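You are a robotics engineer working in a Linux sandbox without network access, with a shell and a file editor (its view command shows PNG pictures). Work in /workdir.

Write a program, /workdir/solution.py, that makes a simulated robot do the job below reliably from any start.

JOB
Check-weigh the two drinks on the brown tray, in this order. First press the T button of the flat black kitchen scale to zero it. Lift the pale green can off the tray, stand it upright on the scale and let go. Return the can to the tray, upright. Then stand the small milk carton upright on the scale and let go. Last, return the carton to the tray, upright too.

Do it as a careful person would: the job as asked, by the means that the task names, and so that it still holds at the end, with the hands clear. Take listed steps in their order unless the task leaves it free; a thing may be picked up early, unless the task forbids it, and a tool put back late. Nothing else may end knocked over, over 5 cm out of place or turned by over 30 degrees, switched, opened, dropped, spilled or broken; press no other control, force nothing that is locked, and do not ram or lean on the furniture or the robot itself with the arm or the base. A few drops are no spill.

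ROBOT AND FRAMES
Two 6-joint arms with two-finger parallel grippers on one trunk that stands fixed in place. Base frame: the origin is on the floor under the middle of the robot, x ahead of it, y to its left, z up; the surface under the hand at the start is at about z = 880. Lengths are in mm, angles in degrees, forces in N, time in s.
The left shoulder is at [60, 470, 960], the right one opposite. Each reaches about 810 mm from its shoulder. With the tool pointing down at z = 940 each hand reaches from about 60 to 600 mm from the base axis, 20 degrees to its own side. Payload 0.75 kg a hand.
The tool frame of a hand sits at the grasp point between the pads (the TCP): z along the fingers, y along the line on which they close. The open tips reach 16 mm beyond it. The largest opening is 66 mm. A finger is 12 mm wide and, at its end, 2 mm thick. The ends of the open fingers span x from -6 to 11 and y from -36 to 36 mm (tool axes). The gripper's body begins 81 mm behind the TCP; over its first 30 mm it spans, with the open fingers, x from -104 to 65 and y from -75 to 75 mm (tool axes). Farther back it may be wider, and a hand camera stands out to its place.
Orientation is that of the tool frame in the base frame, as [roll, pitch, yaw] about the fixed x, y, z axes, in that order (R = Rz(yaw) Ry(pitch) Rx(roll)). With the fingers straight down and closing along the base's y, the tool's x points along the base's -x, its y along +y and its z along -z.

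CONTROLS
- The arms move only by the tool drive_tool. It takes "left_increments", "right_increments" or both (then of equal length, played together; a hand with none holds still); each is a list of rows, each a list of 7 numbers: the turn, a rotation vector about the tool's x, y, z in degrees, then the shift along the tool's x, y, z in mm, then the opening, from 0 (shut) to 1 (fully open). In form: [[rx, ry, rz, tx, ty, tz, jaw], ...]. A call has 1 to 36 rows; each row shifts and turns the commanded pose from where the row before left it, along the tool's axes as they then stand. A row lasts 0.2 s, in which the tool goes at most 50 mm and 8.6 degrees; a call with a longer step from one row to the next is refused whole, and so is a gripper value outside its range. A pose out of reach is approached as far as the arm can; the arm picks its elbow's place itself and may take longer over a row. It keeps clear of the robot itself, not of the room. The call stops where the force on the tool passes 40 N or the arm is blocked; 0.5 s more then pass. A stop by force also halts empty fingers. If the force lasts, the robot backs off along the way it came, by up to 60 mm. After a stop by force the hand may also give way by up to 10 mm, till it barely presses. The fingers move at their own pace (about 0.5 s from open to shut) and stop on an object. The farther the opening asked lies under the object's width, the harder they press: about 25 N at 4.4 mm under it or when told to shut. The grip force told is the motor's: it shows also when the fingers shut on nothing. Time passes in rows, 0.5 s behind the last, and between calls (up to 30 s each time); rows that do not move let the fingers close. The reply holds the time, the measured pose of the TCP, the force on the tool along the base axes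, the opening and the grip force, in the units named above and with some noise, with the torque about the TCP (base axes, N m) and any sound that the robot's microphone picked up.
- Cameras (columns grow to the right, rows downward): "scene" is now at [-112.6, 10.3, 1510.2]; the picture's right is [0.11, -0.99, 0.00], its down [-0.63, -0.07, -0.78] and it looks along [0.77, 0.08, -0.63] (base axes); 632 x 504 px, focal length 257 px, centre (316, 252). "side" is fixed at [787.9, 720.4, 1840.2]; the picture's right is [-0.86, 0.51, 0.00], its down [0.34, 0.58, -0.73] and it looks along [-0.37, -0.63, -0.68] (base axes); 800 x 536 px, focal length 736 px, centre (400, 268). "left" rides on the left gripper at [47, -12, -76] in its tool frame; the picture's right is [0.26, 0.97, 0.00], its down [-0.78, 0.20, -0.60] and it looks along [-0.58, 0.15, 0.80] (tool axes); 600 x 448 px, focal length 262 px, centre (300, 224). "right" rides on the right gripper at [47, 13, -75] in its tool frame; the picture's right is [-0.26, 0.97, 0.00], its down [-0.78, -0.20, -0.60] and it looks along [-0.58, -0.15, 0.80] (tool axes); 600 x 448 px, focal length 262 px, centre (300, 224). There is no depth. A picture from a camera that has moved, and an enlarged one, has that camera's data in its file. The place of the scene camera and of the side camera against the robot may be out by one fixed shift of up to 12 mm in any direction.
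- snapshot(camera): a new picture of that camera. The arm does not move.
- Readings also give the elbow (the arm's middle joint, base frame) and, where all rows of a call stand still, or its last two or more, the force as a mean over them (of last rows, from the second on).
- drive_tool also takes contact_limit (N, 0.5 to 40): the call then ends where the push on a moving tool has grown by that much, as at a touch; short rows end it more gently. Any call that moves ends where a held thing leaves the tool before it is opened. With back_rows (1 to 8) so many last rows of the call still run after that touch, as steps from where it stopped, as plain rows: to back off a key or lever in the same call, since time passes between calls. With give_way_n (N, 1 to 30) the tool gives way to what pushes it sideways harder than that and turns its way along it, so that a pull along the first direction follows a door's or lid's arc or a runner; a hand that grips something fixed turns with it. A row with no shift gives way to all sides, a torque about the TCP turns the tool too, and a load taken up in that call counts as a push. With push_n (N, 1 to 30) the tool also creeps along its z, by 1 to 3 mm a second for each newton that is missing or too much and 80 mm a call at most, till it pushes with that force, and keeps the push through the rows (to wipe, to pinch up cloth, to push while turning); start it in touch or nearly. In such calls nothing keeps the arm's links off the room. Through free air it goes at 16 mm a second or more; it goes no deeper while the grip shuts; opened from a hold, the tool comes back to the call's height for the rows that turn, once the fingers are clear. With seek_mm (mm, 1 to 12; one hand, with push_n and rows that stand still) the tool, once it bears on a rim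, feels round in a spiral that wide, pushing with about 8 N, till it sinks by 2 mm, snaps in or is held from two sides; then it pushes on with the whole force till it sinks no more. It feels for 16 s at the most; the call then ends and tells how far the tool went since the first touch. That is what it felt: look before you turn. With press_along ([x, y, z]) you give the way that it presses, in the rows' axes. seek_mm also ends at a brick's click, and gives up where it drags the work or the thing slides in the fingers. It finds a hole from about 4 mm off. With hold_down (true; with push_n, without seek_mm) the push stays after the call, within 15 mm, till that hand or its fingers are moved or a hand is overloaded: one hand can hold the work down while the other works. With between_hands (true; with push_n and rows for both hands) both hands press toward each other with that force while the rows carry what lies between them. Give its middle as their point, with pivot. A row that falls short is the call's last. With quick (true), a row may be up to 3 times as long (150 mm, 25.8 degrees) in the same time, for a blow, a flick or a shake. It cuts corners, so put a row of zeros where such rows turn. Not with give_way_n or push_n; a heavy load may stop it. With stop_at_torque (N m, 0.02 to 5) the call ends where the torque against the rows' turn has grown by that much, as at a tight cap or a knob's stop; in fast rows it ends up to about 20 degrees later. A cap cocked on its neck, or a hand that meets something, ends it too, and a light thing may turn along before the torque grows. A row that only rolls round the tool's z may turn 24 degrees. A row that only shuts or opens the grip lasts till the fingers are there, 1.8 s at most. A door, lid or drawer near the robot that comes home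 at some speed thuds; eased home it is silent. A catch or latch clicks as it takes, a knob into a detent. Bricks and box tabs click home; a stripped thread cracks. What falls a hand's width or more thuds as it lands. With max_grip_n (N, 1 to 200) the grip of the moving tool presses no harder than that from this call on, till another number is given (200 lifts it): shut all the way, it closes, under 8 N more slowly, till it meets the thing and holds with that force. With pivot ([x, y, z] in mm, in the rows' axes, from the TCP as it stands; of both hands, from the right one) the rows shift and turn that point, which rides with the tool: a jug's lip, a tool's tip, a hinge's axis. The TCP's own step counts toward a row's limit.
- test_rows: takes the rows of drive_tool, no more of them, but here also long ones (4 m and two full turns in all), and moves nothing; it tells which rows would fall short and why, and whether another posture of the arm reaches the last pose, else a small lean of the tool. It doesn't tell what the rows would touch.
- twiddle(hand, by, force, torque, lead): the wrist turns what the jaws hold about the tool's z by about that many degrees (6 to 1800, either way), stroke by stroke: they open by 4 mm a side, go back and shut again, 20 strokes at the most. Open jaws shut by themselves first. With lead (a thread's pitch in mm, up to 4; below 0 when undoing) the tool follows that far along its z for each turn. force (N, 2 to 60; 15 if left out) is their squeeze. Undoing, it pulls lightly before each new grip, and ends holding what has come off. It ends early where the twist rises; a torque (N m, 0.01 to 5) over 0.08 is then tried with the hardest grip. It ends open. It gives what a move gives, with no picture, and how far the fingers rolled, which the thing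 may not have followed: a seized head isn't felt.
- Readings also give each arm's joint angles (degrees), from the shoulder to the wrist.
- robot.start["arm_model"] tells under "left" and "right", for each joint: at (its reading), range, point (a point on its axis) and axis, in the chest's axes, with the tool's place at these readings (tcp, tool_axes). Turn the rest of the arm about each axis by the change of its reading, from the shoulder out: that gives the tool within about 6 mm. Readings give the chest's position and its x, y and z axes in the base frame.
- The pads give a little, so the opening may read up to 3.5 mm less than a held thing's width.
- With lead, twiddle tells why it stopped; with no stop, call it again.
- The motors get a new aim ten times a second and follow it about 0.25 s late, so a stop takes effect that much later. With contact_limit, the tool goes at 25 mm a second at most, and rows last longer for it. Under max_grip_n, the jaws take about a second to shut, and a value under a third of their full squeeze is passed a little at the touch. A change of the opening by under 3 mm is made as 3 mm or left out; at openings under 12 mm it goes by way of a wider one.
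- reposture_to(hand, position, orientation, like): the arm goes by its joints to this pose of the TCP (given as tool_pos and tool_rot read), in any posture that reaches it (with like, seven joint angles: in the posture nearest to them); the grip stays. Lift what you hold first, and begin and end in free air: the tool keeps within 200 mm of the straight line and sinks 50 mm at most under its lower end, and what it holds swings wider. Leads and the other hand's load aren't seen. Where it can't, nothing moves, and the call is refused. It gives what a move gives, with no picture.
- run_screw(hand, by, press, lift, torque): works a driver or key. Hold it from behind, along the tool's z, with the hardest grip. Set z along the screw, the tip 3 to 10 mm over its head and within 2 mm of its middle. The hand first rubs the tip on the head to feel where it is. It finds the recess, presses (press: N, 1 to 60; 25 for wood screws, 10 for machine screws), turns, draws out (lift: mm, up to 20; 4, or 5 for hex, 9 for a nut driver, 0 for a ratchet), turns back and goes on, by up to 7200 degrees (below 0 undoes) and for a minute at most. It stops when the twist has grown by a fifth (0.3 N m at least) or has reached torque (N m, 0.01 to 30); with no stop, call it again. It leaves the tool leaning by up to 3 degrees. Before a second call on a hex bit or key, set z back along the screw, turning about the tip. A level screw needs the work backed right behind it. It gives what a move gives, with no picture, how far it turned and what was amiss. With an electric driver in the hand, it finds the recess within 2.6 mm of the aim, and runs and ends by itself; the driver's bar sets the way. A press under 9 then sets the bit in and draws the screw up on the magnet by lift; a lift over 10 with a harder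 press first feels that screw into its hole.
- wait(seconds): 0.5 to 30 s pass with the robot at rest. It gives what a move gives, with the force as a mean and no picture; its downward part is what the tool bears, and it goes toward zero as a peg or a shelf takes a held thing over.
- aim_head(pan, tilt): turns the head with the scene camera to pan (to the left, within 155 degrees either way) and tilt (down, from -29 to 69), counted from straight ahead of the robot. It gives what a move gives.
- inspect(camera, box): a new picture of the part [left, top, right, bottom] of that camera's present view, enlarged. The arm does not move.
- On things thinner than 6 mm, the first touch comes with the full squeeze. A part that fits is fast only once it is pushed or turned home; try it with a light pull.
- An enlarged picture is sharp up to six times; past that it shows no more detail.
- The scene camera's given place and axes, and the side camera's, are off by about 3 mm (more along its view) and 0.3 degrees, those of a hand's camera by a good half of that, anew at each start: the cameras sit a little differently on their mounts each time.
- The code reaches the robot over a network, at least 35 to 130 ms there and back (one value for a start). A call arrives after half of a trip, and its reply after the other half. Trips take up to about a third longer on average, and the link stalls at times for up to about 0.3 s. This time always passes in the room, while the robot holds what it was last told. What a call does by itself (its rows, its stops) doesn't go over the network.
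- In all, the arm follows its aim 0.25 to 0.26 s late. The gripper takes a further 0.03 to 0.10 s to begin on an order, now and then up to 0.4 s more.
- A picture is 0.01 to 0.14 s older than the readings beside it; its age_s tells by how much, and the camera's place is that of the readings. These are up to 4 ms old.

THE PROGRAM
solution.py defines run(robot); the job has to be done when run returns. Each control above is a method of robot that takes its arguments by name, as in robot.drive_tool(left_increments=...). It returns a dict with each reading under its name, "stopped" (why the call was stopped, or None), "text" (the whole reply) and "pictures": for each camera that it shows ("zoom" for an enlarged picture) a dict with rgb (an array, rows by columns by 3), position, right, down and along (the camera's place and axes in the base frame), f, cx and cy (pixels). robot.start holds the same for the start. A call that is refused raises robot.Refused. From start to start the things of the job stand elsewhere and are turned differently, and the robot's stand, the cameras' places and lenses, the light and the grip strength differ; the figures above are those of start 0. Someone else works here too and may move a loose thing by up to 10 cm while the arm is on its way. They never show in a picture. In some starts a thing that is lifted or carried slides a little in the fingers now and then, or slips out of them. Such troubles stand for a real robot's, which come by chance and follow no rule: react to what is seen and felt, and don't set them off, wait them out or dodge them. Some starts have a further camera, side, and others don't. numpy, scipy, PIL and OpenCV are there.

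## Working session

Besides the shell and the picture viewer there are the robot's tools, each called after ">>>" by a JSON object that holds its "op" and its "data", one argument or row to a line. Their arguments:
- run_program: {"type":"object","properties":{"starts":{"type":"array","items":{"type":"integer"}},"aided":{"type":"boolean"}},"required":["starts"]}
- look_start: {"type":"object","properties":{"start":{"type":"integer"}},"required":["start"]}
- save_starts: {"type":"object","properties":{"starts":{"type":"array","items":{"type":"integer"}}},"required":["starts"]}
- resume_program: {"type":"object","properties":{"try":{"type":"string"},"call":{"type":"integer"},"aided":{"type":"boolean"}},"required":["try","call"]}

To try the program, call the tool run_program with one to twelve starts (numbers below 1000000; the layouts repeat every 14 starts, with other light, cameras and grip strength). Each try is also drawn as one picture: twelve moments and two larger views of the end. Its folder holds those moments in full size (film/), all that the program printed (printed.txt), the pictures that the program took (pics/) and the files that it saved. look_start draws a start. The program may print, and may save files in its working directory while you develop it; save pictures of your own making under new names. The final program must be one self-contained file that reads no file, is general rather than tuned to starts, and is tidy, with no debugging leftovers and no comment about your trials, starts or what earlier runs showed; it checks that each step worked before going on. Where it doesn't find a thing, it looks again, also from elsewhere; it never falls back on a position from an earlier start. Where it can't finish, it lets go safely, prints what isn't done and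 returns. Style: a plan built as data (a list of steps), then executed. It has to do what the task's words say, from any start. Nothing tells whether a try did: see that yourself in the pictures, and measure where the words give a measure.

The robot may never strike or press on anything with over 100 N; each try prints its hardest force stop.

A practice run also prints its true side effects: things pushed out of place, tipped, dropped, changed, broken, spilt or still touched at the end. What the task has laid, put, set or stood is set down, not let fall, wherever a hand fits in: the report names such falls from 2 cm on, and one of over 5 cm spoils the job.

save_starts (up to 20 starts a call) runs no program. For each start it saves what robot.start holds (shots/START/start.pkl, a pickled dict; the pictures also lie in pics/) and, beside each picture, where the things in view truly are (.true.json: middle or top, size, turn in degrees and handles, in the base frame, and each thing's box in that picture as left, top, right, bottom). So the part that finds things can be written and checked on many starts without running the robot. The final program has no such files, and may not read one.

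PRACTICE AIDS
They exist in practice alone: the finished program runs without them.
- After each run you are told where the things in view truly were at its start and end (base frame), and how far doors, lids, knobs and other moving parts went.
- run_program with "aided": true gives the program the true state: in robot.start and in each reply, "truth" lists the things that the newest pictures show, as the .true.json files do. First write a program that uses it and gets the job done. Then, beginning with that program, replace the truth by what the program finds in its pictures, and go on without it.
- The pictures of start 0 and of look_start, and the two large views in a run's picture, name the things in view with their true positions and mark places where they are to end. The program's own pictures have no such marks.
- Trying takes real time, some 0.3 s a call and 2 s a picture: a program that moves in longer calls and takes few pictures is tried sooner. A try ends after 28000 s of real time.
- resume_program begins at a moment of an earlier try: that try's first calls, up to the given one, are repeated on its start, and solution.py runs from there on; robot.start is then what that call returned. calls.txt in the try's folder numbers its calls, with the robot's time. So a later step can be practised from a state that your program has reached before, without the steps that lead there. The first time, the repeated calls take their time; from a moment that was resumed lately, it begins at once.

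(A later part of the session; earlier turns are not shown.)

```bash
cd /workdir && cat src/20_shapes.py src/30_vision.py
```

```text
# ---------------------------------------------------------------- shapes
# Each shape has its origin in the middle of its foot. edges(eye) gives the points of the edges that an eye
# at that place (in the shape's own frame) sees, with their directions and weights.

Edges = namedtuple("Edges", "points ways weights")


def line(a, b, weight=1.0, pitch=3.0):
    a, b = np.asarray(a, float), np.asarray(b, float)
    n = max(2, round(np.linalg.norm(b - a) / pitch))
    points = a + (b - a) * ((np.arange(n) + 0.5) / n)[:, None]
    return Edges(points, np.tile(unit(b - a), (n, 1)), np.full(n, weight))


def arc(centre, radius, middle=0.0, half=180.0, weight=1.0, pitch=3.0):
    n = max(2, round(radius * math.radians(2 * half) / pitch))
    a = np.radians(middle + half * ((2 * np.arange(n) + 1) / n - 1))
    points = np.asarray(centre, float) + radius * np.stack([np.cos(a), np.sin(a), 0 * a], 1)
    return Edges(points, np.stack([-np.sin(a), np.cos(a), 0 * a], 1), np.full(n, weight))


def joined(parts):
    return Edges(*(np.concatenate(column) for column in zip(*parts)))


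def rounded_outline(half_x, half_y, radius, eye, near_z, z, pitch):
    """Outline of a slab: its top edge at z, but on the sides that face the eye its lower edge at near_z."""
    x, y = half_x - radius, half_y - radius
    parts = [line([half_x, -y, z], [half_x, y, z], pitch=pitch), line([x, half_y, z], [-x, half_y, z], pitch=pitch),
             line([-half_x, y, z], [-half_x, -y, z], pitch=pitch), line([-x, -half_y, z], [x, -half_y, z], pitch=pitch)]
    for sx, sy in itertools.product((1, -1), repeat=2):
        parts.append(arc([sx * x, sy * y, z], radius, heading([sx, sy]), 45, pitch=pitch))
    rim = joined(parts)
    rim.points[np.sum(np.cross(rim.ways, UP) * (eye - rim.points), 1) > 0, 2] = near_z
    return rim


def box_corners(half_x, half_y, low, high):
    return np.array(list(itertools.product((-half_x, half_x), (-half_y, half_y), (low, high))), float)


class Can:
    name = "can"
    radius, height, weight = 33.0, 122.0, 0.15
    symmetry = 0
    pinch_depth = -24.0     # it is as wide as the open fingertips, so it is taken deep in the jaws, which are wider
    pinch_heights = [48, 68], [88, 96]          # by the hand's tilt; its top has to stay in view of the hand's camera
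    mark = np.array([0.0, 0.0, 110.0])          # the point that a hand's camera fixes best
    hull = np.concatenate([arc([0, 0, z], r, pitch=12).points for r, z in ((26, 0), (33, 12), (33, 105), (27.6, 122))])

    @classmethod
    def distance(cls, points):
        beside = np.linalg.norm(points[..., :2], axis=-1) - cls.radius
        return np.hypot(np.maximum(beside, 0), np.maximum(points[..., 2] - cls.height, 0))

    @staticmethod
    def edges(eye):
        facing, away = heading(eye), math.hypot(eye[0], eye[1])
        half = math.degrees(math.acos(min(1.0, 33 / max(away, 1.0))))
        parts = [arc([0, 0, 121.3], 27.3, facing, 180 if eye[2] > 122 else half, 1.0)]
        if half > 20:
            parts += [arc([0, 0, 113], 29.1, facing, half, 2.0), arc([0, 0, 104.4], 33, facing, half - 5, 0.7),
                      arc([0, 0, 16.2], 33, facing, half - 5, 0.7)]
            for side in (level(facing - half), level(facing + half)):
                parts.append(line(33 * side + 14 * UP, 33 * side + 103 * UP))
        return joined(parts)


class Carton:
    """At no turn its fin runs along y."""
    name = "carton"
    radius, height, weight = 40.0, 98.0, 2.4
    symmetry = 180
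    pinch_depth = 14.0
    pinch_heights = [62, 68], [44, 51]          # by the hand's tilt; the hand's camera has to clear the tray's rim
    mark = np.array([0.0, 0.0, 70.0])
    half, eaves, ridge = 28.2, 66.3, 89.4
    hull = np.concatenate([box_corners(half, half, 0, eaves), box_corners(1, half, ridge, height)])

    @classmethod
    def distance(cls, points):
        beyond = np.abs(points) - [cls.half, cls.half, cls.height]
        over_roof = (np.abs(points) - [cls.half, 0, cls.eaves]) @ unit(np.array([cls.height - cls.eaves, 0, cls.half]))
        return np.maximum(np.linalg.norm(np.maximum(beyond, 0), axis=-1), over_roof)

    @classmethod
    def edges(cls, eye):
        a, e, r, h = cls.half, cls.eaves, cls.ridge, cls.height
        wall = {s: s * eye[0] > a + 3 for s in (1, -1)}
        gable = {s: s * eye[1] > a + 3 for s in (1, -1)}
        roof = {s: (s * eye[0] - a) * (r - e) + (eye[2] - e) * a > 0 for s in (1, -1)}
        parts = [line([0, -a, h - 0.3], [0, a, h - 0.3])]
        for s in (1, -1):
            parts.append(line([0, s * a, r], [0, s * a, h]))
            if wall[s]:
                parts.append(line([s * a, -a, 0], [s * a, a, 0], 0.6))
            if wall[s] or roof[s]:
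                parts.append(line([s * a, -a, e], [s * a, a, e]))
            if roof[s] and s * eye[0] > 20:
                parts.append(line([s, -a, r], [s, a, r], 0.5))
            if gable[s]:
                parts += [line([-a, s * a, 0], [a, s * a, 0], 0.6), line([-a, s * a, e], [a, s * a, e], 0.6)]
            for t in (1, -1):
                if wall[s] or gable[t]:
                    parts.append(line([s * a, t * a, 0], [s * a, t * a, e], 0.4 if wall[s] and gable[t] else 1.0))
                if gable[t] or roof[s] and (s * eye[0] > -10 or t * eye[1] > 0):
                    parts.append(line([s * a, t * a, e], [s, t * a, r]))
        return joined(parts)


class Scale:
    """Its display lies at the -y end, with the T button beside it."""
    name = "scale"
    half_x, half_y, height = 85.0, 110.0, 18.0
    symmetry = 360
    button, display = np.array([55.0, -86.0, 21.0]), np.array([0.0, -86.5, 18.3])
    top, mark = height, button / 2 + [0, 0, 9]
    hull = box_corners(half_x - 6, half_y - 6, 10, height)

    @classmethod
    def edges(cls, eye):
        rim = rounded_outline(cls.half_x, cls.half_y, 20, eye, 12.0, cls.height - 0.5, 6)
        corners = [cls.display + [x * 30.5, y * 12.2, 0] for x, y in ((1, 1), (-1, 1), (-1, -1), (1, -1))]
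        display = [line(a, b, pitch=4) for a, b in zip(corners, corners[1:] + corners[:1])]
        return joined([rim, *display, arc(cls.button, 9, weight=0.5)])


class Tray:
    name = "tray"
    half_x, half_y, height, top = 175.0, 125.0, 20.0, 4.0
    symmetry = 180
    hull = box_corners(half_x - 8, half_y - 8, top, height)

    @classmethod
    def edges(cls, eye):
        return rounded_outline(cls.half_x + 0.5, cls.half_y + 0.5, 25, eye, 17.0, cls.height - 0.5, 8)


def finger_outline(side, width):
    """Root, tip, tip and root corner of one finger as its hand's camera sees it, in the tool frame."""
    corners = np.array([[19.9, 24.4, -40.0], [8.3, 0.0, 17.0], [-2.6, 0.7, 19.0], [-23.9, 6.5, -40.0]])
    return (corners + [0, width / 2, 0]) * [1, side, 1]


# ---------------------------------------------------------------- pictures

COLOUR_GAIN = 3.0           # edges between hues count for more than edges between shades

Fit = namedtuple("Fit", "pose score seen")


class View:
    """A picture with its camera. Parts of it that are known to be hidden count for nothing."""

    def __init__(self, picture):
        self.rgb = np.ascontiguousarray(picture["rgb"][..., :3])
        self.eye = np.asarray(picture["position"], float)
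        self.axes = np.array([picture["right"], picture["down"], picture["along"]], float)
        self.f, self.centre = picture["f"], np.array([picture["cx"], picture["cy"]])
        self.free = np.ones(self.rgb.shape[:2], np.float32)
        self._fields = {}

    def move(self, frame):
        """Take the camera's place as given in this frame, and go over to the frame that this one is given in."""
        self.eye, self.axes = frame.p + frame.R @ self.eye, self.axes @ frame.R.T

    def project(self, points):
        v = (points - self.eye) @ self.axes.T
        return self.centre + self.f * v[..., :2] / np.maximum(v[..., 2:], 1.0)

    def mm_per_pixel(self, point):
        return max((point - self.eye) @ self.axes[2], 20.0) / self.f

    def outline(self, points, grow=0):
        """Mask of the convex hull of these points."""
        mask = np.zeros(self.free.shape, np.uint8)
        hull = cv2.convexHull(np.clip(self.project(points) - 0.5, -9000, 9000).round().astype(np.int32))
        cv2.fillConvexPoly(mask, hull, 1)
        if grow:
            cv2.polylines(mask, [hull], True, 1, 2 * int(grow))
        return mask > 0

    def hide(self, points, grow=4):
        self.free[self.outline(points, grow)] = 0

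    @staticmethod
    def sample(image, pixels):
        flat = pixels.reshape(-1, 2).astype(np.float32) - 0.5
        rows = np.pad(flat, ((0, -len(flat) % 1024), (0, 0))).reshape(-1, 1024, 2)
        values = cv2.remap(image, rows, None, cv2.INTER_LINEAR, borderValue=0)
        return values.reshape(-1, *image.shape[2:])[:len(flat)].reshape(*pixels.shape[:-1], *image.shape[2:])

    def field(self, blur):
        """Direction of the edge at each pixel, as a doubled angle; its length is near 1 at any clear edge."""
        blur = 2 ** (round(2 * math.log2(max(blur, 0.7))) / 2)
        if blur not in self._fields:
            if not self._fields:
                image = cv2.GaussianBlur(np.log(self.rgb.astype(np.float32) + 25), (0, 0), 1.0)
                image += COLOUR_GAIN * cv2.GaussianBlur(image - image.mean(2, keepdims=True), (0, 0), 0.8)
                gx, gy = cv2.Sobel(image, -1, 1, 0, scale=1 / 8), cv2.Sobel(image, -1, 0, 1, scale=1 / 8)
                xx, yy, xy = (gx * gx).sum(2), (gy * gy).sum(2), (gx * gy).sum(2)
                size = np.sqrt(xx + yy) + 1e-6
                self._fields[0] = np.dstack([xx - yy, 2 * xy]) / (size * (size + 0.05))[..., None]
            self._fields[blur] = cv2.GaussianBlur(self._fields[0], (0, 0), blur) * math.hypot(1, blur / 1.6)
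        return self._fields[blur]

    def normals(self, points, ways):
        """Where these edge points appear, and the direction across each edge."""
        pixels = self.project(points)
        along = self.project(points + 0.1 * ways) - pixels + 1e-9
        return pixels, unit(along[..., ::-1] * [1, -1])

    def agreement(self, pixels, normals, blur):
        nx, ny = normals[..., 0], normals[..., 1]
        field = self.sample(self.field(blur), pixels)
        return np.tanh(field[..., 0] * (nx * nx - ny * ny) + field[..., 1] * 2 * nx * ny) * self.sample(self.free, pixels)


def placed(edges_of, pose, view):
    edges = edges_of(pose.R.T @ (view.eye - pose.p))
    return Edges(edges.points @ pose.R.T + pose.p, edges.ways @ pose.R.T, edges.weights)


def hull_of(shape, pose):
    return shape.hull @ pose.R.T + pose.p


def gap(points, drink, pose):
    """Distance from the nearest of these points to a drink."""
    return drink.distance((points - pose.p) @ pose.R).min()


def grid(*axes):
    """All points of a lattice; each axis is given as (half extent, step)."""
    return np.array(list(itertools.product(*(np.arange(-(h // s) * s, h + 1e-6, s) for h, s in axes))))


def shift_scores(view, edges_of, pose, shifts, blur_mm, least_seen=0.35):
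    """How well the edges agree with the picture for each shift of the pose."""
    edges = placed(edges_of, pose, view)
    every = max(1, round(len(edges.points) / 160))
    points, ways, weights = (column[::every] for column in edges)
    normals = view.normals(points, ways)[1]
    pixels = view.project((points + shifts[:, None]).astype(np.float32))
    agreement = view.agreement(pixels, normals, blur_mm / view.mm_per_pixel(points.mean(0)))
    return agreement @ weights / np.maximum(view.sample(view.free, pixels) @ weights, least_seen * weights.sum())


def refine(view, edges_of, pose, slack, reach_mm=5.0):
    """Pull the edges onto the picture's. Slack is how far the pose may be out: three shifts and three turns."""
    first, slack = pose, np.maximum(slack, 1e-3)
    scale = view.mm_per_pixel(placed(edges_of, pose, view).points.mean(0))
    for reach in np.geomspace(max(reach_mm / scale, 3.0), 2.5, 8):
        edges = placed(edges_of, pose, view)
        pivot = edges.points.mean(0)
        pixels, normals = view.normals(edges.points, edges.ways)
        offsets = np.linspace(-reach, reach, 25)
        across = view.agreement(pixels[:, None] + offsets[:, None] * normals[:, None], normals[:, None], reach / 5)
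        across = np.maximum(across, 0) * (1 - 0.5 * (offsets / reach) ** 2)
        best = across.argmax(1)
        strength, miss = across.max(1), offsets[best]
        moves = [np.tile(axis, (len(pixels), 1)) for axis in np.eye(3)]
        moves += [np.cross(np.radians(axis), edges.points - pivot) for axis in np.eye(3)]
        slopes = np.stack([np.sum((view.project(edges.points + 0.1 * m) - pixels) * normals, 1) * 10 for m in moves], 1)
        drift = np.r_[pivot - (first.p + first.R @ pose.R.T @ (pivot - pose.p)), turn_of(pose.R @ first.R.T)]
        step = np.zeros(6)
        for _ in range(4):
            weights = edges.weights * strength ** 2 / (1 + ((miss - slopes @ step) / (0.3 * reach)) ** 2) ** 2
            weights = weights / (1 + reach / 3)
            step = np.linalg.solve(slopes.T @ (slopes * weights[:, None]) + np.diag(slack ** -2.0),
                                   slopes.T @ (weights * miss) - drift / slack ** 2)
        R = turn(step[3:])
        pose = Pose(pivot + step[:3] + R @ (pose.p - pivot), R @ pose.R)
    return judged(view, edges_of, pose)


def judged(view, edges_of, pose):
    """The pose with the agreement of its edges, and the share of them that is in view."""
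    edges = placed(edges_of, pose, view)
    pixels, normals = view.normals(edges.points, edges.ways)
    seen = view.sample(view.free, pixels) @ edges.weights
    blur = max(1.0, 0.4 / view.mm_per_pixel(edges.points.mean(0)))
    return Fit(pose, view.agreement(pixels, normals, blur) @ edges.weights / max(seen, 1e-6), seen / edges.weights.sum())


def search(view, edges_of, guesses, shifts, slack, blur_mm, tries=4):
    """Best fit near any of the guessed poses, shifted by any of the shifts."""
    scores = np.array([shift_scores(view, edges_of, guess, shifts, blur_mm) for guess in guesses])
    fits = []
    for _ in range(tries):
        which, where = np.unravel_index(scores.argmax(), scores.shape)
        fits.append(refine(view, edges_of, shifted(guesses[which], shifts[where]), slack, 2.5 * blur_mm))
        scores[:, np.linalg.norm(shifts - shifts[where], axis=1) < 4 * blur_mm] = -1
    return max(fits, key=lambda fit: fit.score * min(1.0, fit.seen / 0.35))


def finger_edges(width):
    def edges(_):
        outlines = [finger_outline(side, width) for side in (1, -1)]
        return joined([line(a, b, pitch=pitch) for outline in outlines
                       for a, b, pitch in zip(outline, outline[1:], (2.0, 0.7, 2.0))])
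    return edges


def mount_error(picture, tool, width):
    """Where the hand's camera truly sits against the fingers: a shift in the tool frame, and its score."""
    fit = search(View(picture), finger_edges(width), [tool], grid((5, 1), (5, 1), (6, 1.5)) @ tool.R.T,
                 [5, 5, 5, 0, 0, 0], 0.6, tries=2)
    return tool.R.T @ (tool.p - fit.pose.p), fit.score


def hide_fingers(view, width):
    for side in (1, -1):
        outline = finger_outline(side, width)
        roots = outline[[0, 3]] + 0.25 * (outline[[0, 3]] - outline[[1, 2]])
        view.hide(np.concatenate([outline, roots, roots + [0, 40 * side, 0]]))


def expected_fit(pose):
    """A stand-in for the last fit of a drink that has only just been gripped."""
    return Fit(pose, 1.0, 0.5)


def in_fingers(view, drink, last):
    """How a held drink sits, in the tool frame. It may have slid and swung round the pinch since the last fit."""
    pinch, up = np.array([0.0, 0.0, drink.pinch_depth]), last.pose.R[:, 2]
    outward = np.cross([0, 1, 0], up)

    def settled(pose, reach):
        return refine(view, drink.edges, pose, [4, 1.5, 4, 2, 4, 2], reach)

    def possible(pose):
        return gap(view.eye, drink, pose) > 12

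    def merit(fit):
        """Edges that leave the picture count against a fit; so does any move, and an upward one most."""
        moves = hull_of(drink, fit.pose) - hull_of(drink, last.pose)
        doubt = 0.02 * (fit is not stayed) + 0.002 * np.linalg.norm(moves, axis=1).mean()
        return fit.score * min(1.0, fit.seen / last.seen) - doubt - 0.01 * max(0.0, (moves @ up).mean() - 1)

    stayed = judged(view, drink.edges, last.pose)
    fits = [stayed, settled(last.pose, 2.0), settled(last.pose, 3.5)]
    if stayed.score < last.score - 0.04:
        swings = [turn([0, angle, 0]) for angle in range(-30, 31, 2)]
        guesses = [Pose(pinch + R @ (last.pose.p - pinch) + out * outward, R @ last.pose.R)
                   for R in swings for out in range(-15, 16, 5)]
        guesses = list(filter(possible, guesses))
        shifts = np.array([out * outward - down * up for out in range(-2, 3) for down in range(-6, 41)])
        scores = np.array([shift_scores(view, drink.edges, guess, shifts, 0.6, last.seen) for guess in guesses])
        ends = np.array([[guess.p, guess.p + drink.height * guess.R[:, 2]] for guess in guesses])[:, None] + shifts[:, None]
        scores -= 0.002 * np.linalg.norm(ends - [last.pose.p, last.pose.p + drink.height * up], axis=-1).mean(-1)
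        for _ in range(10):
            which, where = np.unravel_index(scores.argmax(), scores.shape)
            fits.append(settled(shifted(guesses[which], shifts[where]), 1.5))
            scores[np.linalg.norm(ends - ends[which, where], axis=-1).max(-1) < 5] = -1
    return max((fit for fit in fits if fit is stayed or possible(fit.pose)), key=merit)
```

```bash
cd /workdir && cat src/40_plan.py src/50_room.py
```

```text
# ---------------------------------------------------------------- grips and paths

LONGEST_STRETCH = 598.0     # shoulder to wrist, with the elbow still a little bent
SPARE_REACH = 6.0           # where a drink is set down, so that the same hand can take it again
CARRY_LIFT = 13.0           # a carried drink's foot over the tray's rim or floor: one that slips does not fall far
STRETCH = 20.0              # of a carry, between two looks at the drink
LEAST_GAPS = (14.0, 5.0)    # between a hand and a drink that it passes: as a rule, and at a pinch
LOAD_GAP = 14.0             # between a carried drink and the other

# The outside of the open hand and the wrist, in the tool frame: two edges of each finger, and points all over.
FINGERS = [np.array([[[9, 36, 17], [15, 46, -12], [21, 58, -42], [26, 68, -62]],
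                     [[-4, 36, 17], [-14, 40, -12], [-25, 46, -42], [-25, 60, -62]]]) * [1.0, side, 1.0]
           for side in (1, -1)]
HAND = np.concatenate([
    *(np.linspace(a, b, 4) for finger in FINGERS for edge in finger for a, b in zip(edge, edge[1:])),
    list(itertools.product((-40, 0, 20, 38), range(-75, 76, 15), (-81, -96, -111))),
    list(itertools.product((45, 62), (-22, 0, 22), (-66, -92))),
    list(itertools.product((-35, 35), (-35, 0, 35), range(-230, -120, 20)))])

Grip = namedtuple("Grip", "hand azimuth tilt")
Spot = namedtuple("Spot", "p azimuth")              # where a drink's foot is, and which way the hand then points
Leg = namedtuple("Leg", "grip route cost")          # one pick, carry and set-down


def grasp_pose(shape, foot, azimuth, tilt):
    R = pointing(azimuth, tilt)
    return Pose(foot + np.interp(tilt, *shape.pinch_heights) * UP - R @ [1, 0, shape.pinch_depth], R)


def hover_pose(shape, foot, azimuth, tilt):
    """Straight over the grasp, with the fingertips and the hand's camera above the drink."""
    grasp = grasp_pose(shape, foot, azimuth, tilt)
    tips, camera = (grasp.p[2] + grasp.R[2] @ point for point in ([9, 0, 17], [47, 0, -75]))
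    top = foot[2] + shape.height
    return shifted(grasp, max(top + (-2 if shape is Can else 7) - tips, top + 12 - camera) * UP)


def look_pose(shape, foot, azimuth, tilt):
    """Farther back, where the hand's camera has the whole drink in view and the hand is high over both drinks."""
    R = pointing(azimuth, min(tilt, 50))
    return Pose(foot + (shape.height + 8) * UP - (105 if shape is Can else 130) * R[:, 2], R)


def posture_cost(arm, pose):
    """Infinite for a pose that the arm cannot take with ease; otherwise higher the nearer it is to that."""
    chain, pose = arm.chain, shifted(pose, -arm.bearings.shift)
    stretch = chain.stretch(pose)
    if stretch > LONGEST_STRETCH or chain.arm_joints(pose)[1] > chain.range[1, 1] - 4:
        return math.inf
    bend, roll = chain.wrist_angles(pose)
    if bend < 14 or abs(roll) > 120:
        return math.inf
    return 1.5 * max(0, 26 - bend) + 0.3 * max(0, abs(roll) - 75) + 0.6 * max(0, stretch - 575)


def crowding(room):
    return max(0, 45 - room) + 2 * max(0, 20 - room)


def shunning(grip, failed):
    """The cost of being like grips that have failed."""
    like = [old for old in failed if old.hand == grip.hand and abs(wrap(old.azimuth - grip.azimuth)) < 10]
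    return sum(25 if old.tilt == grip.tilt else 10 for old in like)


def other_than(drink):
    return Carton if drink is Can else Can


def inside(shape, pose, point):
    """How far a point lies inside the outline of the tray or the scale; below zero outside."""
    local = (point - pose.p) @ pose.R
    return np.minimum(shape.half_x - np.abs(local[..., 0]), shape.half_y - np.abs(local[..., 1]))


def spread(points, distance, avoided, key):
    """A choice of these points that lie apart from each other and from the avoided one, in the key's order."""
    chosen = [avoided]
    for point in sorted((point for point, _ in points), key=key):
        if all(apart(point, other) > distance for other in chosen):
            chosen.append(point)
    return chosen[1:]


def landing(pose, leg):
    """The pose of a drink after a carry."""
    return Pose(leg.route[-1].p, turn((leg.route[-1].azimuth - leg.grip.azimuth) * UP) @ pose.R)


class Planner:
    """Chooses the hand, the grip and a low route round the other drink."""

    def __init__(self, arms, places, shape, least_gap, failed=()):
        self.arms, self.shape, self.least_gap, self.failed = arms, shape, least_gap, failed
        self.tray, self.scale, self.own, self.other = (places[key] for key in (Tray, Scale, shape, other_than(shape)))

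    def radial(self, hand, point):
        return heading(point - self.arms[hand].chain.shoulder)

    def room(self, points):
        return gap(points, other_than(self.shape), self.other)

    def load_room(self, foot):
        """Room round the carried drink. One that stands close to the other only has to draw away from it."""
        spared = 25 + self.shape.radius - self.room(self.own.p) - 0.5 * apart(foot, self.own.p)
        return self.room(foot) - self.shape.radius + max(0.0, spared)

    def pose_cost(self, hand, pose, foot=None):
        """Infinite for a pose out of reach or too near something; otherwise higher the less room there is."""
        cost = posture_cost(self.arms[hand], pose)
        if cost == math.inf:
            return cost
        points = HAND @ pose.R.T + pose.p
        room = self.room(points)
        if foot is not None:
            room = min(room, self.load_room(foot) + self.least_gap - LOAD_GAP)
        if room < self.least_gap or points[:, 2].min() < self.tray.p[2] + Tray.height + 9:
            return math.inf
        return cost + crowding(room)

    def spot_cost(self, hand, spot, tilt):
        """Cost of taking or leaving the drink at a spot."""
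        worst = 0.0
        for pose_at in (hover_pose, grasp_pose, look_pose):
            worst = max(worst, self.pose_cost(hand, pose_at(self.shape, *spot, tilt)))
            if worst == math.inf:
                break
        return worst + 0.25 * abs(wrap(spot.azimuth - self.radial(hand, spot.p)))

    def azimuths(self, hand, point, turned=None):
        """Ways that the hand may point at a drink; a carton that stands so turned is taken across its walls."""
        radial = self.radial(hand, point)
        if turned is None or self.shape is Can:
            return [radial + off for off in (0, -12, 12, -24, 24, -38, 38)]
        offs = wrap(turned + np.arange(4) * 90 - radial)
        return [radial + off for off in offs if abs(off) < 65]

    def scale_points(self):
        """Points on the scale's plate clear of its display and button, each with a cost."""
        for x, y in itertools.product((0, -14, 14, -28, 28), (8, -8, 24, -24, 40)):
            yield self.scale.p + self.scale.R @ [x, y, Scale.height], 0.02 * (x * x + (y - 5) ** 2)

    def tray_points(self, wanted):
        """Free points on the tray's floor, each with a cost that grows with its distance from the wanted one."""
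        local = [(wanted - self.tray.p) @ self.tray.R + [x, y, 0] for x, y in ((0, 0), *grid((15, 15), (15, 15)))]
        for x, y, _ in local + [(x, y, 0) for x, y in grid((116, 29), (66, 22))]:
            point = self.tray.p + self.tray.R @ [x, y, Tray.top]
            if inside(Tray, self.tray, point) >= 58 and apart(point, self.other.p) > 104:
                yield point, 0.3 * np.linalg.norm((point - wanted)[:2])

    def ends(self, hand, tilt, points, turned=None):
        """Good spots among these points, as (cost, spot): for each way of pointing, the best two that lie apart.

        Turned is told for a drink that stands there; a spot to leave one on has to spare some reach.
        """
        spare = SPARE_REACH if turned is None else 0.0
        shoulder, reach = self.arms[hand].chain.shoulder, LONGEST_STRETCH + 230 * math.sin(math.radians(tilt))
        ways = {}
        for point, cost in sorted((pair for pair in points if apart(pair[0], shoulder) < reach), key=lambda pair: pair[1]):
            for way, azimuth in enumerate(self.azimuths(hand, point, turned)):
                kept = ways.setdefault(way, [])
                if len(kept) < 4 or cost + 10 < kept[0][0]:
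                    farther = point + spare * level(self.radial(hand, point))
                    total = cost + self.spot_cost(hand, Spot(farther, azimuth), tilt)
                    if total < math.inf:
                        ways[way] = sorted(kept + [(total, Spot(point, azimuth))], key=lambda pair: pair[0])
        found = []
        for best, *others in filter(None, ways.values()):
            found += [best] + [pair for pair in others if apart(pair[1].p, best[1].p) > 25][:1]
        return sorted(found, key=lambda pair: pair[0])

    def along(self, hand, start, vias, end):
        """Spots at carrying height from start to end; the hand's angle to the arm changes evenly."""
        corners = np.array([p[:2] for p in (start.p, *vias, end.p)])
        lengths = np.linalg.norm(np.diff(corners, axis=0), axis=1) + 1e-6
        ends = np.r_[0, np.cumsum(lengths)]
        marks = np.unique([mark for a, b in zip(ends, ends[1:]) for mark in np.linspace(a, b, math.ceil((b - a) / STRETCH) + 1)])
        offs = [wrap(spot.azimuth - self.radial(hand, spot.p)) for spot in (start, end)]
        points = np.stack([np.interp(marks, ends, column) for column in corners.T] + [0 * marks], 1)
        dips = np.clip(inside(Tray, self.tray, points) - self.shape.radius - 18, 0, Tray.height - Tray.top)
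        points[:, 2] = WORKTOP + Tray.height + CARRY_LIFT - dips
        return [Spot(p, self.radial(hand, p) + np.interp(mark, ends[[0, -1]], offs)) for p, mark in zip(points, marks)]

    def route(self, grip, start, end):
        """The best route between two spots, as (cost, spots)."""
        detours = [[self.other.p + radius * level(angle)] for radius in (105, 135, 170) for angle in range(0, 360, 30)]
        best = (math.inf, None)
        for vias in [[]] + detours:
            spots = self.along(grip.hand, start, vias, end)
            feet = np.array([spot.p for spot in spots])
            cost = 0.1 * np.linalg.norm(np.diff(feet, axis=0), axis=1).sum()
            depths = np.maximum(inside(Tray, self.tray, feet), inside(Scale, self.scale, feet))
            cost += 0.3 * max(0, -depths.min()) + 2 * np.sum(np.abs(depths) < self.shape.radius)    # few edges below
            worst = 0.0
            for spot in spots:
                if cost + worst >= best[0]:
                    break
                here = self.pose_cost(grip.hand, grasp_pose(self.shape, *spot, grip.tilt), spot.p)
                cost, worst = cost + 0.5 * here / len(spots), max(worst, 0.7 * here)
            if cost + worst < best[0]:
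                best = (cost + worst, spots + [end])
        return best

    def leg(self, pose, points):
        """The best single carry of the drink from its pose to one of the points, or None."""
        options = []
        for hand, tilt in itertools.product(self.arms, (40, 48, 55, 62, 68) + ((74,) if self.shape is Can else ())):
            starts = self.ends(hand, tilt, [(pose.p, 0.0)], heading(pose.R[:, 0]))
            ends = self.ends(hand, tilt, points) if starts else []
            for (a, start), (b, end) in itertools.product(starts, ends):
                grip = Grip(hand, start.azimuth, tilt)
                options.append((a + b + 0.6 * abs(tilt - 48) + shunning(grip, self.failed), grip, start, end))
        legs = []
        for cost, grip, start, end in sorted(options, key=lambda option: option[0])[:150]:
            more, route = self.route(grip, start, end)
            if route:
                legs.append(Leg(grip, route, cost + more))
            if len(legs) == 4:
                break
        return min(legs, key=lambda leg: leg.cost, default=None)

    def points_on(self, base, wanted):
        return list(self.scale_points() if base is Scale else self.tray_points(wanted))

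    def points_near(self, near):
        return [(point, apart(point, near)) for point, _ in (*self.tray_points(near), *self.scale_points())]

    def onward(self, grip, start, points):
        """The best route to one of the points for a drink that is already in the hand, or None."""
        routes = [(cost + more, route) for cost, end in self.ends(grip.hand, grip.tilt, points)
                  for more, route in [self.route(grip, start, end)] if route]
        return min(routes, key=lambda pair: pair[0], default=(0, None))[1]

    def relay(self, points):
        """The first of two carries, by way of another spot, where one hand cannot reach both ends."""
        best = (math.inf, None)
        for stop in spread(self.points_near(self.tray.p), 40, self.own.p, key=lambda point: apart(point, self.scale.p)):
            first = self.leg(self.own, [(stop, 0.0)])
            if first and first.cost < best[0]:
                second = self.leg(landing(self.own, first), points)
                if second and first.cost + second.cost < best[0]:
                    best = (first.cost + second.cost, first)
        return best[1]

    def toward(self, base, home):
        """The next carry on the way to the scale, or to a point on the tray; None if there is no way."""
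        points = self.points_on(base, home)
        return self.leg(self.own, points) or self.relay(points)

    def asides(self):
        """Carries that only take the drink elsewhere on the tray, the farthest from the other drink first."""
        stops = spread(self.tray_points(self.tray.p), 55, self.own.p, key=lambda point: -apart(point, self.other.p))
        return filter(None, (self.leg(self.own, [(stop, 0.0)]) for stop in stops))


def next_carry(arms, places, drink, base, home, failed):
    """Which drink to carry next, and its leg. The other drink goes first only where it is in the way."""
    def toward(places):
        legs = (Planner(arms, places, drink, least_gap, failed).toward(base, home) for least_gap in LEAST_GAPS)
        return next(filter(None, legs), None)

    leg, other = toward(places), other_than(drink)
    if leg:
        return drink, leg
    for least_gap in LEAST_GAPS:
        for leg in Planner(arms, places, other, least_gap, failed).asides():
            if toward({**places, other: landing(places[other], leg)}):
                return other, leg
    raise Trouble(f"no hand can bring the {drink.name} to the {base.name}")


# ---------------------------------------------------------------- the room

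WORKTOP = 880.0
WORK_AREA = np.array([480.0, 0.0, WORKTOP]), 250.0, 450.0       # middle and half extents of what the arms reach
HEAD_POSES = [(0, 48), (12, 42), (-12, 54)]
BASES, DRINKS = (Tray, Scale), (Carton, Can)
GOOD_SCORE = {Tray: 0.48, Scale: 0.55, Carton: 0.51, Can: 0.47}


def good(shape, fit, seen):
    return fit.score >= GOOD_SCORE[shape] and fit.seen >= seen


def turned_poses(pose, angles):
    return [Pose(pose.p, turn(angle * UP) @ pose.R) for angle in angles]


def level_slack(shape):
    return [30, 30, 12 if shape in BASES else 0, 0, 0, 10 if shape.symmetry else 0]


def grounded(view, pose, height):
    """The pose, slid along the line of sight till its foot is at this height."""
    ray = pose.p - view.eye
    return shifted(pose, ray * (height - pose.p[2]) / ray[2])


def arm_parts(arm):
    """Convex parts of an arm, generously, for hiding it in a picture."""
    tool = arm.pose
    in_tool = [*(finger.reshape(-1, 3) for finger in FINGERS), box_corners(72, 82, -125, -60),
               box_corners(45, 45, -210, -110), box_corners(55, 45, -170, -60) - [65, 0, 0]]
    joints = arm.chain.wrist(tool), np.array(arm.reading("elbow")), arm.chain.shoulder
    limbs = [np.concatenate([end + box_corners(42, 42, -42, 42) for end in ends]) for ends in zip(joints, joints[1:])]
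    return [part @ tool.R.T + tool.p for part in in_tool] + limbs


class Room:
    """Where the tray, the scale and the drinks are, as the head's camera sees them."""

    def __init__(self, link, arms):
        self.link, self.arms = link, arms
        self.places, self.whole = {}, None

    def aim(self, pan, tilt):
        self.link.call("aim_head", pan=pan, tilt=tilt)
        self.whole = View(self.link.picture("scene"))

    def close_up(self, frame, half_x, half_y, height=100.0):
        """An enlarged picture of a box that stands on this frame."""
        pixels = self.whole.project(box_corners(half_x, half_y, 0, height) @ frame.R.T + frame.p)
        size = np.array(self.whole.rgb.shape[1::-1])
        low = np.clip(pixels.min(0), 0, size - 40)
        box = [int(v) for v in (*low, *np.clip(pixels.max(0), low + 40, size))]
        view = View(self.link.call("inspect", camera="scene", box=box)["pictures"]["zoom"])
        for arm in self.arms.values():
            for part in arm_parts(arm):
                view.hide(part, grow=8)
        return view

    def support(self, point):
        """The base under a point, or None for the bare worktop."""
        return next((base for base in BASES if inside(base, self.places[base], point) > 0), None)

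    def level(self, point):
        """Height of the surface under a point."""
        base = self.support(point)
        return WORKTOP + (base.top if base else 0.0)

    def stands_on(self, drink, base):
        return inside(base, self.places[base], self.places[drink].p) > 30

    def track_base(self, base, hidden=()):
        """Look for a base round its last place; returns the picture if it was found."""
        place = self.places[base]
        view = self.close_up(place, base.half_x + 20, base.half_y + 20, 110)
        for points in hidden:
            view.hide(points, grow=8)
        stayed = refine(view, base.edges, place, level_slack(base), 3)
        for radius, step, angles, score in ((30, 3, (-3, 0, 3), GOOD_SCORE[base]), (110, 5, range(-30, 31, 5), 0.42)):
            fit = search(view, base.edges, turned_poses(place, angles), grid((radius, step), (radius, step), (0, 1)),
                         level_slack(base), 0.65 * step)
            if stayed.score > fit.score - 0.05:
                fit = stayed
            if fit.score >= score and fit.seen >= 0.33:
                self.places[base] = grounded(view, fit.pose, WORKTOP)
                return view
        return None

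    def find_base(self, base):
        """Find a base wherever it is; returns a close picture of it, or None."""
        before = self.places.get(base)
        view = before and self.track_base(base)
        if view and apart(before.p, self.places[base].p) < 20:
            return view
        middle, half_x, half_y = WORK_AREA
        area = Pose(middle, np.eye(3))
        view = self.close_up(area, half_x, half_y)
        fit = search(view, base.edges, turned_poses(area, range(0, base.symmetry, 10)),
                     grid((half_x - 30, 8), (half_y - 30, 8), (0, 1)), level_slack(base), 5)
        if not good(base, fit, 0.5):
            return None
        self.places[base] = grounded(view, fit.pose, WORKTOP)
        return self.track_base(base)

    def spot_drink(self, drink, view, frame, half_x, half_y, seen=0.35):
        """Look for an upright drink on the level of a frame and within a box round it."""
        shifts = grid((half_x, 4), (half_y, 4), (0, 1)) @ frame.R.T
        fit = search(view, drink.edges, turned_poses(frame, range(0, drink.symmetry or 1, 12)), shifts,
                     level_slack(drink), 2)
        if fit.score > GOOD_SCORE[drink] - 0.1:
            pose = grounded(view, fit.pose, self.level(fit.pose.p))
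            fit = refine(view, drink.edges, pose, level_slack(drink), 3)
        if not good(drink, fit, seen):
            return False
        self.places[drink] = fit.pose
        return True

    def spot_on_base(self, drink, base, view, seen=0.35):
        floor = shifted(self.places[base], base.top * UP)
        return self.spot_drink(drink, view, floor, base.half_x, base.half_y, seen)

    def spot_on_worktop(self, drink):
        middle, half_x, half_y = WORK_AREA
        for y, x in itertools.product((0, -1, 1), (-1, 1)):
            tile, extent = Pose(middle + [x * half_x / 2, y * half_y / 1.5, 0], np.eye(3)), (half_x / 2, half_y / 3)
            if self.spot_drink(drink, self.close_up(tile, extent[0] + 30, extent[1] + 30), tile, *extent, seen=0.5):
                return True
        return False

    def spot_by_hand(self, drink):
        """Look over each part of the bases with the camera of the nearer hand."""
        for base, x in ((Tray, -85), (Tray, 85), (Scale, 0)):
            floor = compose(self.places[base], Pose(np.array([x, 0, base.top]), np.eye(3)))
            hand = min(self.arms.values(), key=lambda hand: apart(floor.p, hand.chain.shoulder))
            view = hand.overlook(floor.p)
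            if view and self.spot_drink(drink, view, floor, 90, base.half_y, seen=0.5):
                return True
        return False

    def missing(self):
        """Find everything afresh; returns the first thing that was not found, or None."""
        views, lost = {}, list(DRINKS)
        for base in BASES:
            views[base] = self.find_base(base)
            if not views[base]:
                return base
        for drink in (Carton, Can, Carton):         # the can may hide a part of the carton
            last = self.support(self.places[drink].p) if drink in self.places else Tray
            bases = sorted(BASES, key=lambda base: base is not last)
            if drink in lost and any(self.spot_on_base(drink, base, views[base]) for base in bases):
                lost.remove(drink)
                for view in views.values():
                    view.hide(hull_of(drink, self.places[drink]))
        return next((drink for drink in lost if not (self.spot_on_worktop(drink) or self.spot_by_hand(drink))), None)

    def survey(self):
        """Find everything, with the head turned another way each time that fails."""
        for attempt, head in enumerate(HEAD_POSES):
            if attempt or not self.whole:
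                self.aim(*head)
            lost = self.missing()
            if not lost:
                return
        raise Trouble(f"the {lost.name} cannot be found" + (" standing upright" if lost in DRINKS else ""))

    def glance(self, held, at):
        """Look past a drink in the hand; tells whether anything else has been moved."""
        before = dict(self.places)
        other = other_than(held)
        load = hull_of(held, at)
        views = {base: self.track_base(base, [load]) for base in BASES}
        if views[Tray]:
            self.spot_on_base(other, Tray, views[Tray], seen=0.5)
        return any(np.abs(hull_of(shape, self.places[shape]).mean(0) - hull_of(shape, before[shape]).mean(0)).max() > 10
                   for shape in (*BASES, other))
```

```bash
cd /workdir && ls runs/025_start2 runs/025_start2/film && cat runs/025_start2/printed.txt && wc runs/025_start2/trace.txt && cat dev/inject.py && cat dev/trace.py
```

```text
runs/025_start2:
calls.txt
film
film.png
pics
printed.txt
solution.py
trace.txt

runs/025_start2/film:
00_0s.png
01_21s.png
02_47s.png
03_79s.png
04_104s.png
05_131s.png
06_168s.png
07_211s.png
08_265s.png
09_345s.png
10_427s.png
11_516s.png
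Stopped: no hand can bring the carton to the scale. Not done: stand the carton on the scale and let go; return the carton to the tray; check that both drinks stand on the tray.
  326  8487 42409 runs/025_start2/trace.txt

# ---- practice only: slacken the grip at a random stretch, to exercise the recovery
import random as _r
_rng=_r.Random(); _plan={}
_carry0=Job.carry
def _carry(self,load,route):
    if 'seed' not in _plan: _plan['seed']=1; _plan['n']=0; _rng.seed(str(self.link.robot.start['left_tool_pos']))
    _plan['at']=_rng.randrange(1,max(2,len(route)-1)) if _rng.random()<0.6 and _plan['n']<4 else -1; _plan['k']=0
    return _carry0(self,load,route)
Job.carry=_carry
_bring0=Load.bring_to
def _bring(self,spot):
    if _plan['k']==_plan['at']:
        _plan['n']+=1; _log('   INJECT',self.drink.name,spot.p); self.hand.jaw=min(0.985,(self.hand.width+4.5)/66)
    _plan['k']+=1
    _bring0(self,spot)
Load.bring_to=_bring


# ======== development tracing
import pickle, time as _time
np.set_printoptions(precision=1, suppress=True, linewidth=200)
_N={Can:'empty soda can',Carton:'chocolate milk carton',Scale:'kitchen scale',Tray:'mess tray'}
_T={}; _LOG=open('trace.txt','w') if False else None; _L=[None]
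def _log(*a):
    global _LOG
    if _LOG is None: _LOG=open('trace.txt','w')
    print('%5.0f #%d'%(_L[0].reading['time'],_L[0].n),*a,file=_LOG,flush=True)
_call=Link.call
def _c(self,name,**kw):
    _L[0]=self; self.n=getattr(self,'n',0)+1
    if not hasattr(self,'keys'): self.keys=set(l.split(':')[0] for l in self.robot.start['text'].split('\n'))
    r=_call(self,name,**kw)
    for t in r.get('truth') or []: _T[t['name']]=t
    if 'left_tool_pos' in r:
        for l in r['text'].split('\n'):
            if l.split(':')[0] not in self.keys and 'joints allow' not in l and 'mean force' not in l and 'stops so far' not in l: _log('   !!',name,l)
    return r
Link.call=_c
def _tp(sh):
    t=_T.get(_N[sh])
    return None if t is None else np.array([*t['centre'][:2],t['foot_top_z'][0]])
def _ts(sh):
    t=_T.get(_N[sh])
    return '' if t is None else 'true %s yaw %.0f tilt %.0f'%(_tp(sh),t['yaw'],t['tilt'])
_search=search; _last=[None]
def search(*a,**k):
    f=_search(*a,**k); _last[0]=f; return f
_sight=Hand.sight
def _s(self,shape,expected,radius,known=None):
    try: r=_sight(self,shape,expected,radius,known)
    except Setback: _log('  sight FAIL',shape.name,'%.2f %.2f'%_last[0][1:],_ts(shape)); raise
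    _log('  sight',self.hand,shape.name,'%.2f %.2f'%_last[0][1:],'vs exp',r.p+r.R@shape.mark-expected.p-expected.R@shape.mark,'yaw %.1f'%heading(r.R[:,0]),('off',self.bearings.offsets) if known else '')
    return r
Hand.sight=_s
_good=good
def good(shape,fit,seen,**k):
    g=_good(shape,fit,seen,**k); _SC[shape.name]='%.2f/%.2f'%fit[1:]
    if not g: _log('    low',shape.name,'%.2f %.2f'%fit[1:],fit.pose.p)
    return g
_SC={}
def _wrap(cls,name,after):
    f=getattr(cls,name)
    def g(self,*a,**k):
        r=f(self,*a,**k); after(self,r,*a,**k); return r
    setattr(cls,name,g)
def _pl(room): return ' | '.join('%s %s %.0f %s%s'%(s.name,p.p[:2].round(),heading(p.R[:,0]),_SC.get(s.name),' '+_ts(s) if s in DRINKS else '') for s,p in room.places.items())
_wrap(Room,'survey',lambda s,r:_log('survey',_pl(s)))
_wrap(Room,'glance',lambda s,r,*a:_log('  glance',r,_pl(s)))
_wrap(Hand,'trim',lambda s,r,t:(_log('  trim',t.R.T@(s.pose.p-t.p),turn_of(t.R.T@s.pose.R),np.round(s.reading('joint angles'))),setattr(s,'_t',t)))
_sj=Arm.set_jaws
def _j(self,opening,force=200,rows=5):
    before=self.pose; _sj(self,opening,force,rows)
    if opening!=1 or self.width<65.5 or hasattr(self,'_t'):
        t=getattr(self,'_t',None)
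        _log('  jaws',self.hand,opening,force,'->',self.width,self.reading('finger_force'),'at' if opening==0.5 else '',*((pointing(heading(t.R[:,1])-90,0).T@(before.p-t.p),turn_of(t.R.T@before.R)) if t and opening==0.5 else ()))
        if opening==1: self.__dict__.pop('_t',None)
Arm.set_jaws=_j
_wrap(Arm,'sink',lambda s,r,*d:_log('    sink z %.1f f %.1f'%(s.pose.p[2],s.bearing_force())))
_take=Job.take
def _t(self,hand,drink,grip):
    _log('take',drink.name,grip.hand,'az %.0f'%grip.azimuth,grip.tilt); r=_take(self,hand,drink,grip); _inh(r,'grasp'); return r
Job.take=_t
def _inh(ld,tag):
    t=_T.get(_N[ld.drink]); h=ld.hand
    seen=compose(h.pose,compose(ld.fit.pose,ld.bias))
    _log('   inhand',ld.drink.name,tag,'fit %.2f'%ld.fit.score,'low %.0f'%hull_of(ld.drink,seen)[:,2].min(),'lean %.0f'%turn_of(seen.R@turn(-heading(seen.R[:,0])*UP)).dot(h.pose.R[:,1]),'held %.0f'%ld.lowest[2],
         '| true low %.0f tilt %.0f'%(t['foot_top_z'][0],t['tilt']) if t else '','w',h.width,h.reading('finger_force'),'f',np.round(h.reading('ft_force')),'xy',ld.pose.p[:2].round(),'firm' if ld.firm else 'POOR')
_wrap(Load,'has_shifted',lambda s,r:_inh(s,'SHIFT' if r else 'same'))
_wrap(Load,'regrip',lambda s,r:_inh(s,'REGRIP'))
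_wrap(Job,'new_route',lambda s,r,ld,*a:_log('  new route',r and len(r),r and r[-1].p,'tilt %.0f upright %.0f'%(ld.tilt,ld.upright_tilt)))
_sd=Job.set_down
def _d(self,ld,spot):
    _log('set down',spot.p,'az %.0f'%spot.azimuth,'tcp z %.1f'%ld.tool_pose(spot).p[2],'width',ld.hand.width,np.round(ld.hand.reading('joint angles'))); _sd(self,ld,spot)
Job.set_down=_d
import builtins as _b
def print(*a,**k):
    if 'file' in k: return _b.print(*a,**k)
    _log('PRINT',*a)
    if not str(a[0]).startswith('Done'): _b.print(*a)
_fo=Arm.follow
def _f(self,w,step=25.0,degrees=5.0,settle=True):
    q0=self.chain.arm_joints(self.read); _fo(self,w,step,degrees,settle)
    if step<30:
        r=self.bearings.read(w[-1]); q=self.chain.arm_joints(r)
        _log('     follow',self.hand[0],'J%.1f'%self.jaw,'out %.0f'%apart(self.chain.wrist(r),self.chain.shoulder),'dq',q-q0,'err q',np.round(self.chain.arm_joints(self.read)-q,2).tolist(),'cmd',np.round(self.chain.arm_joints(self.command)-q,2).tolist(),'err',self.pose.p-w[-1].p,'learnt',np.round(self.learnt[1],2).tolist())
Arm.follow=_f
```

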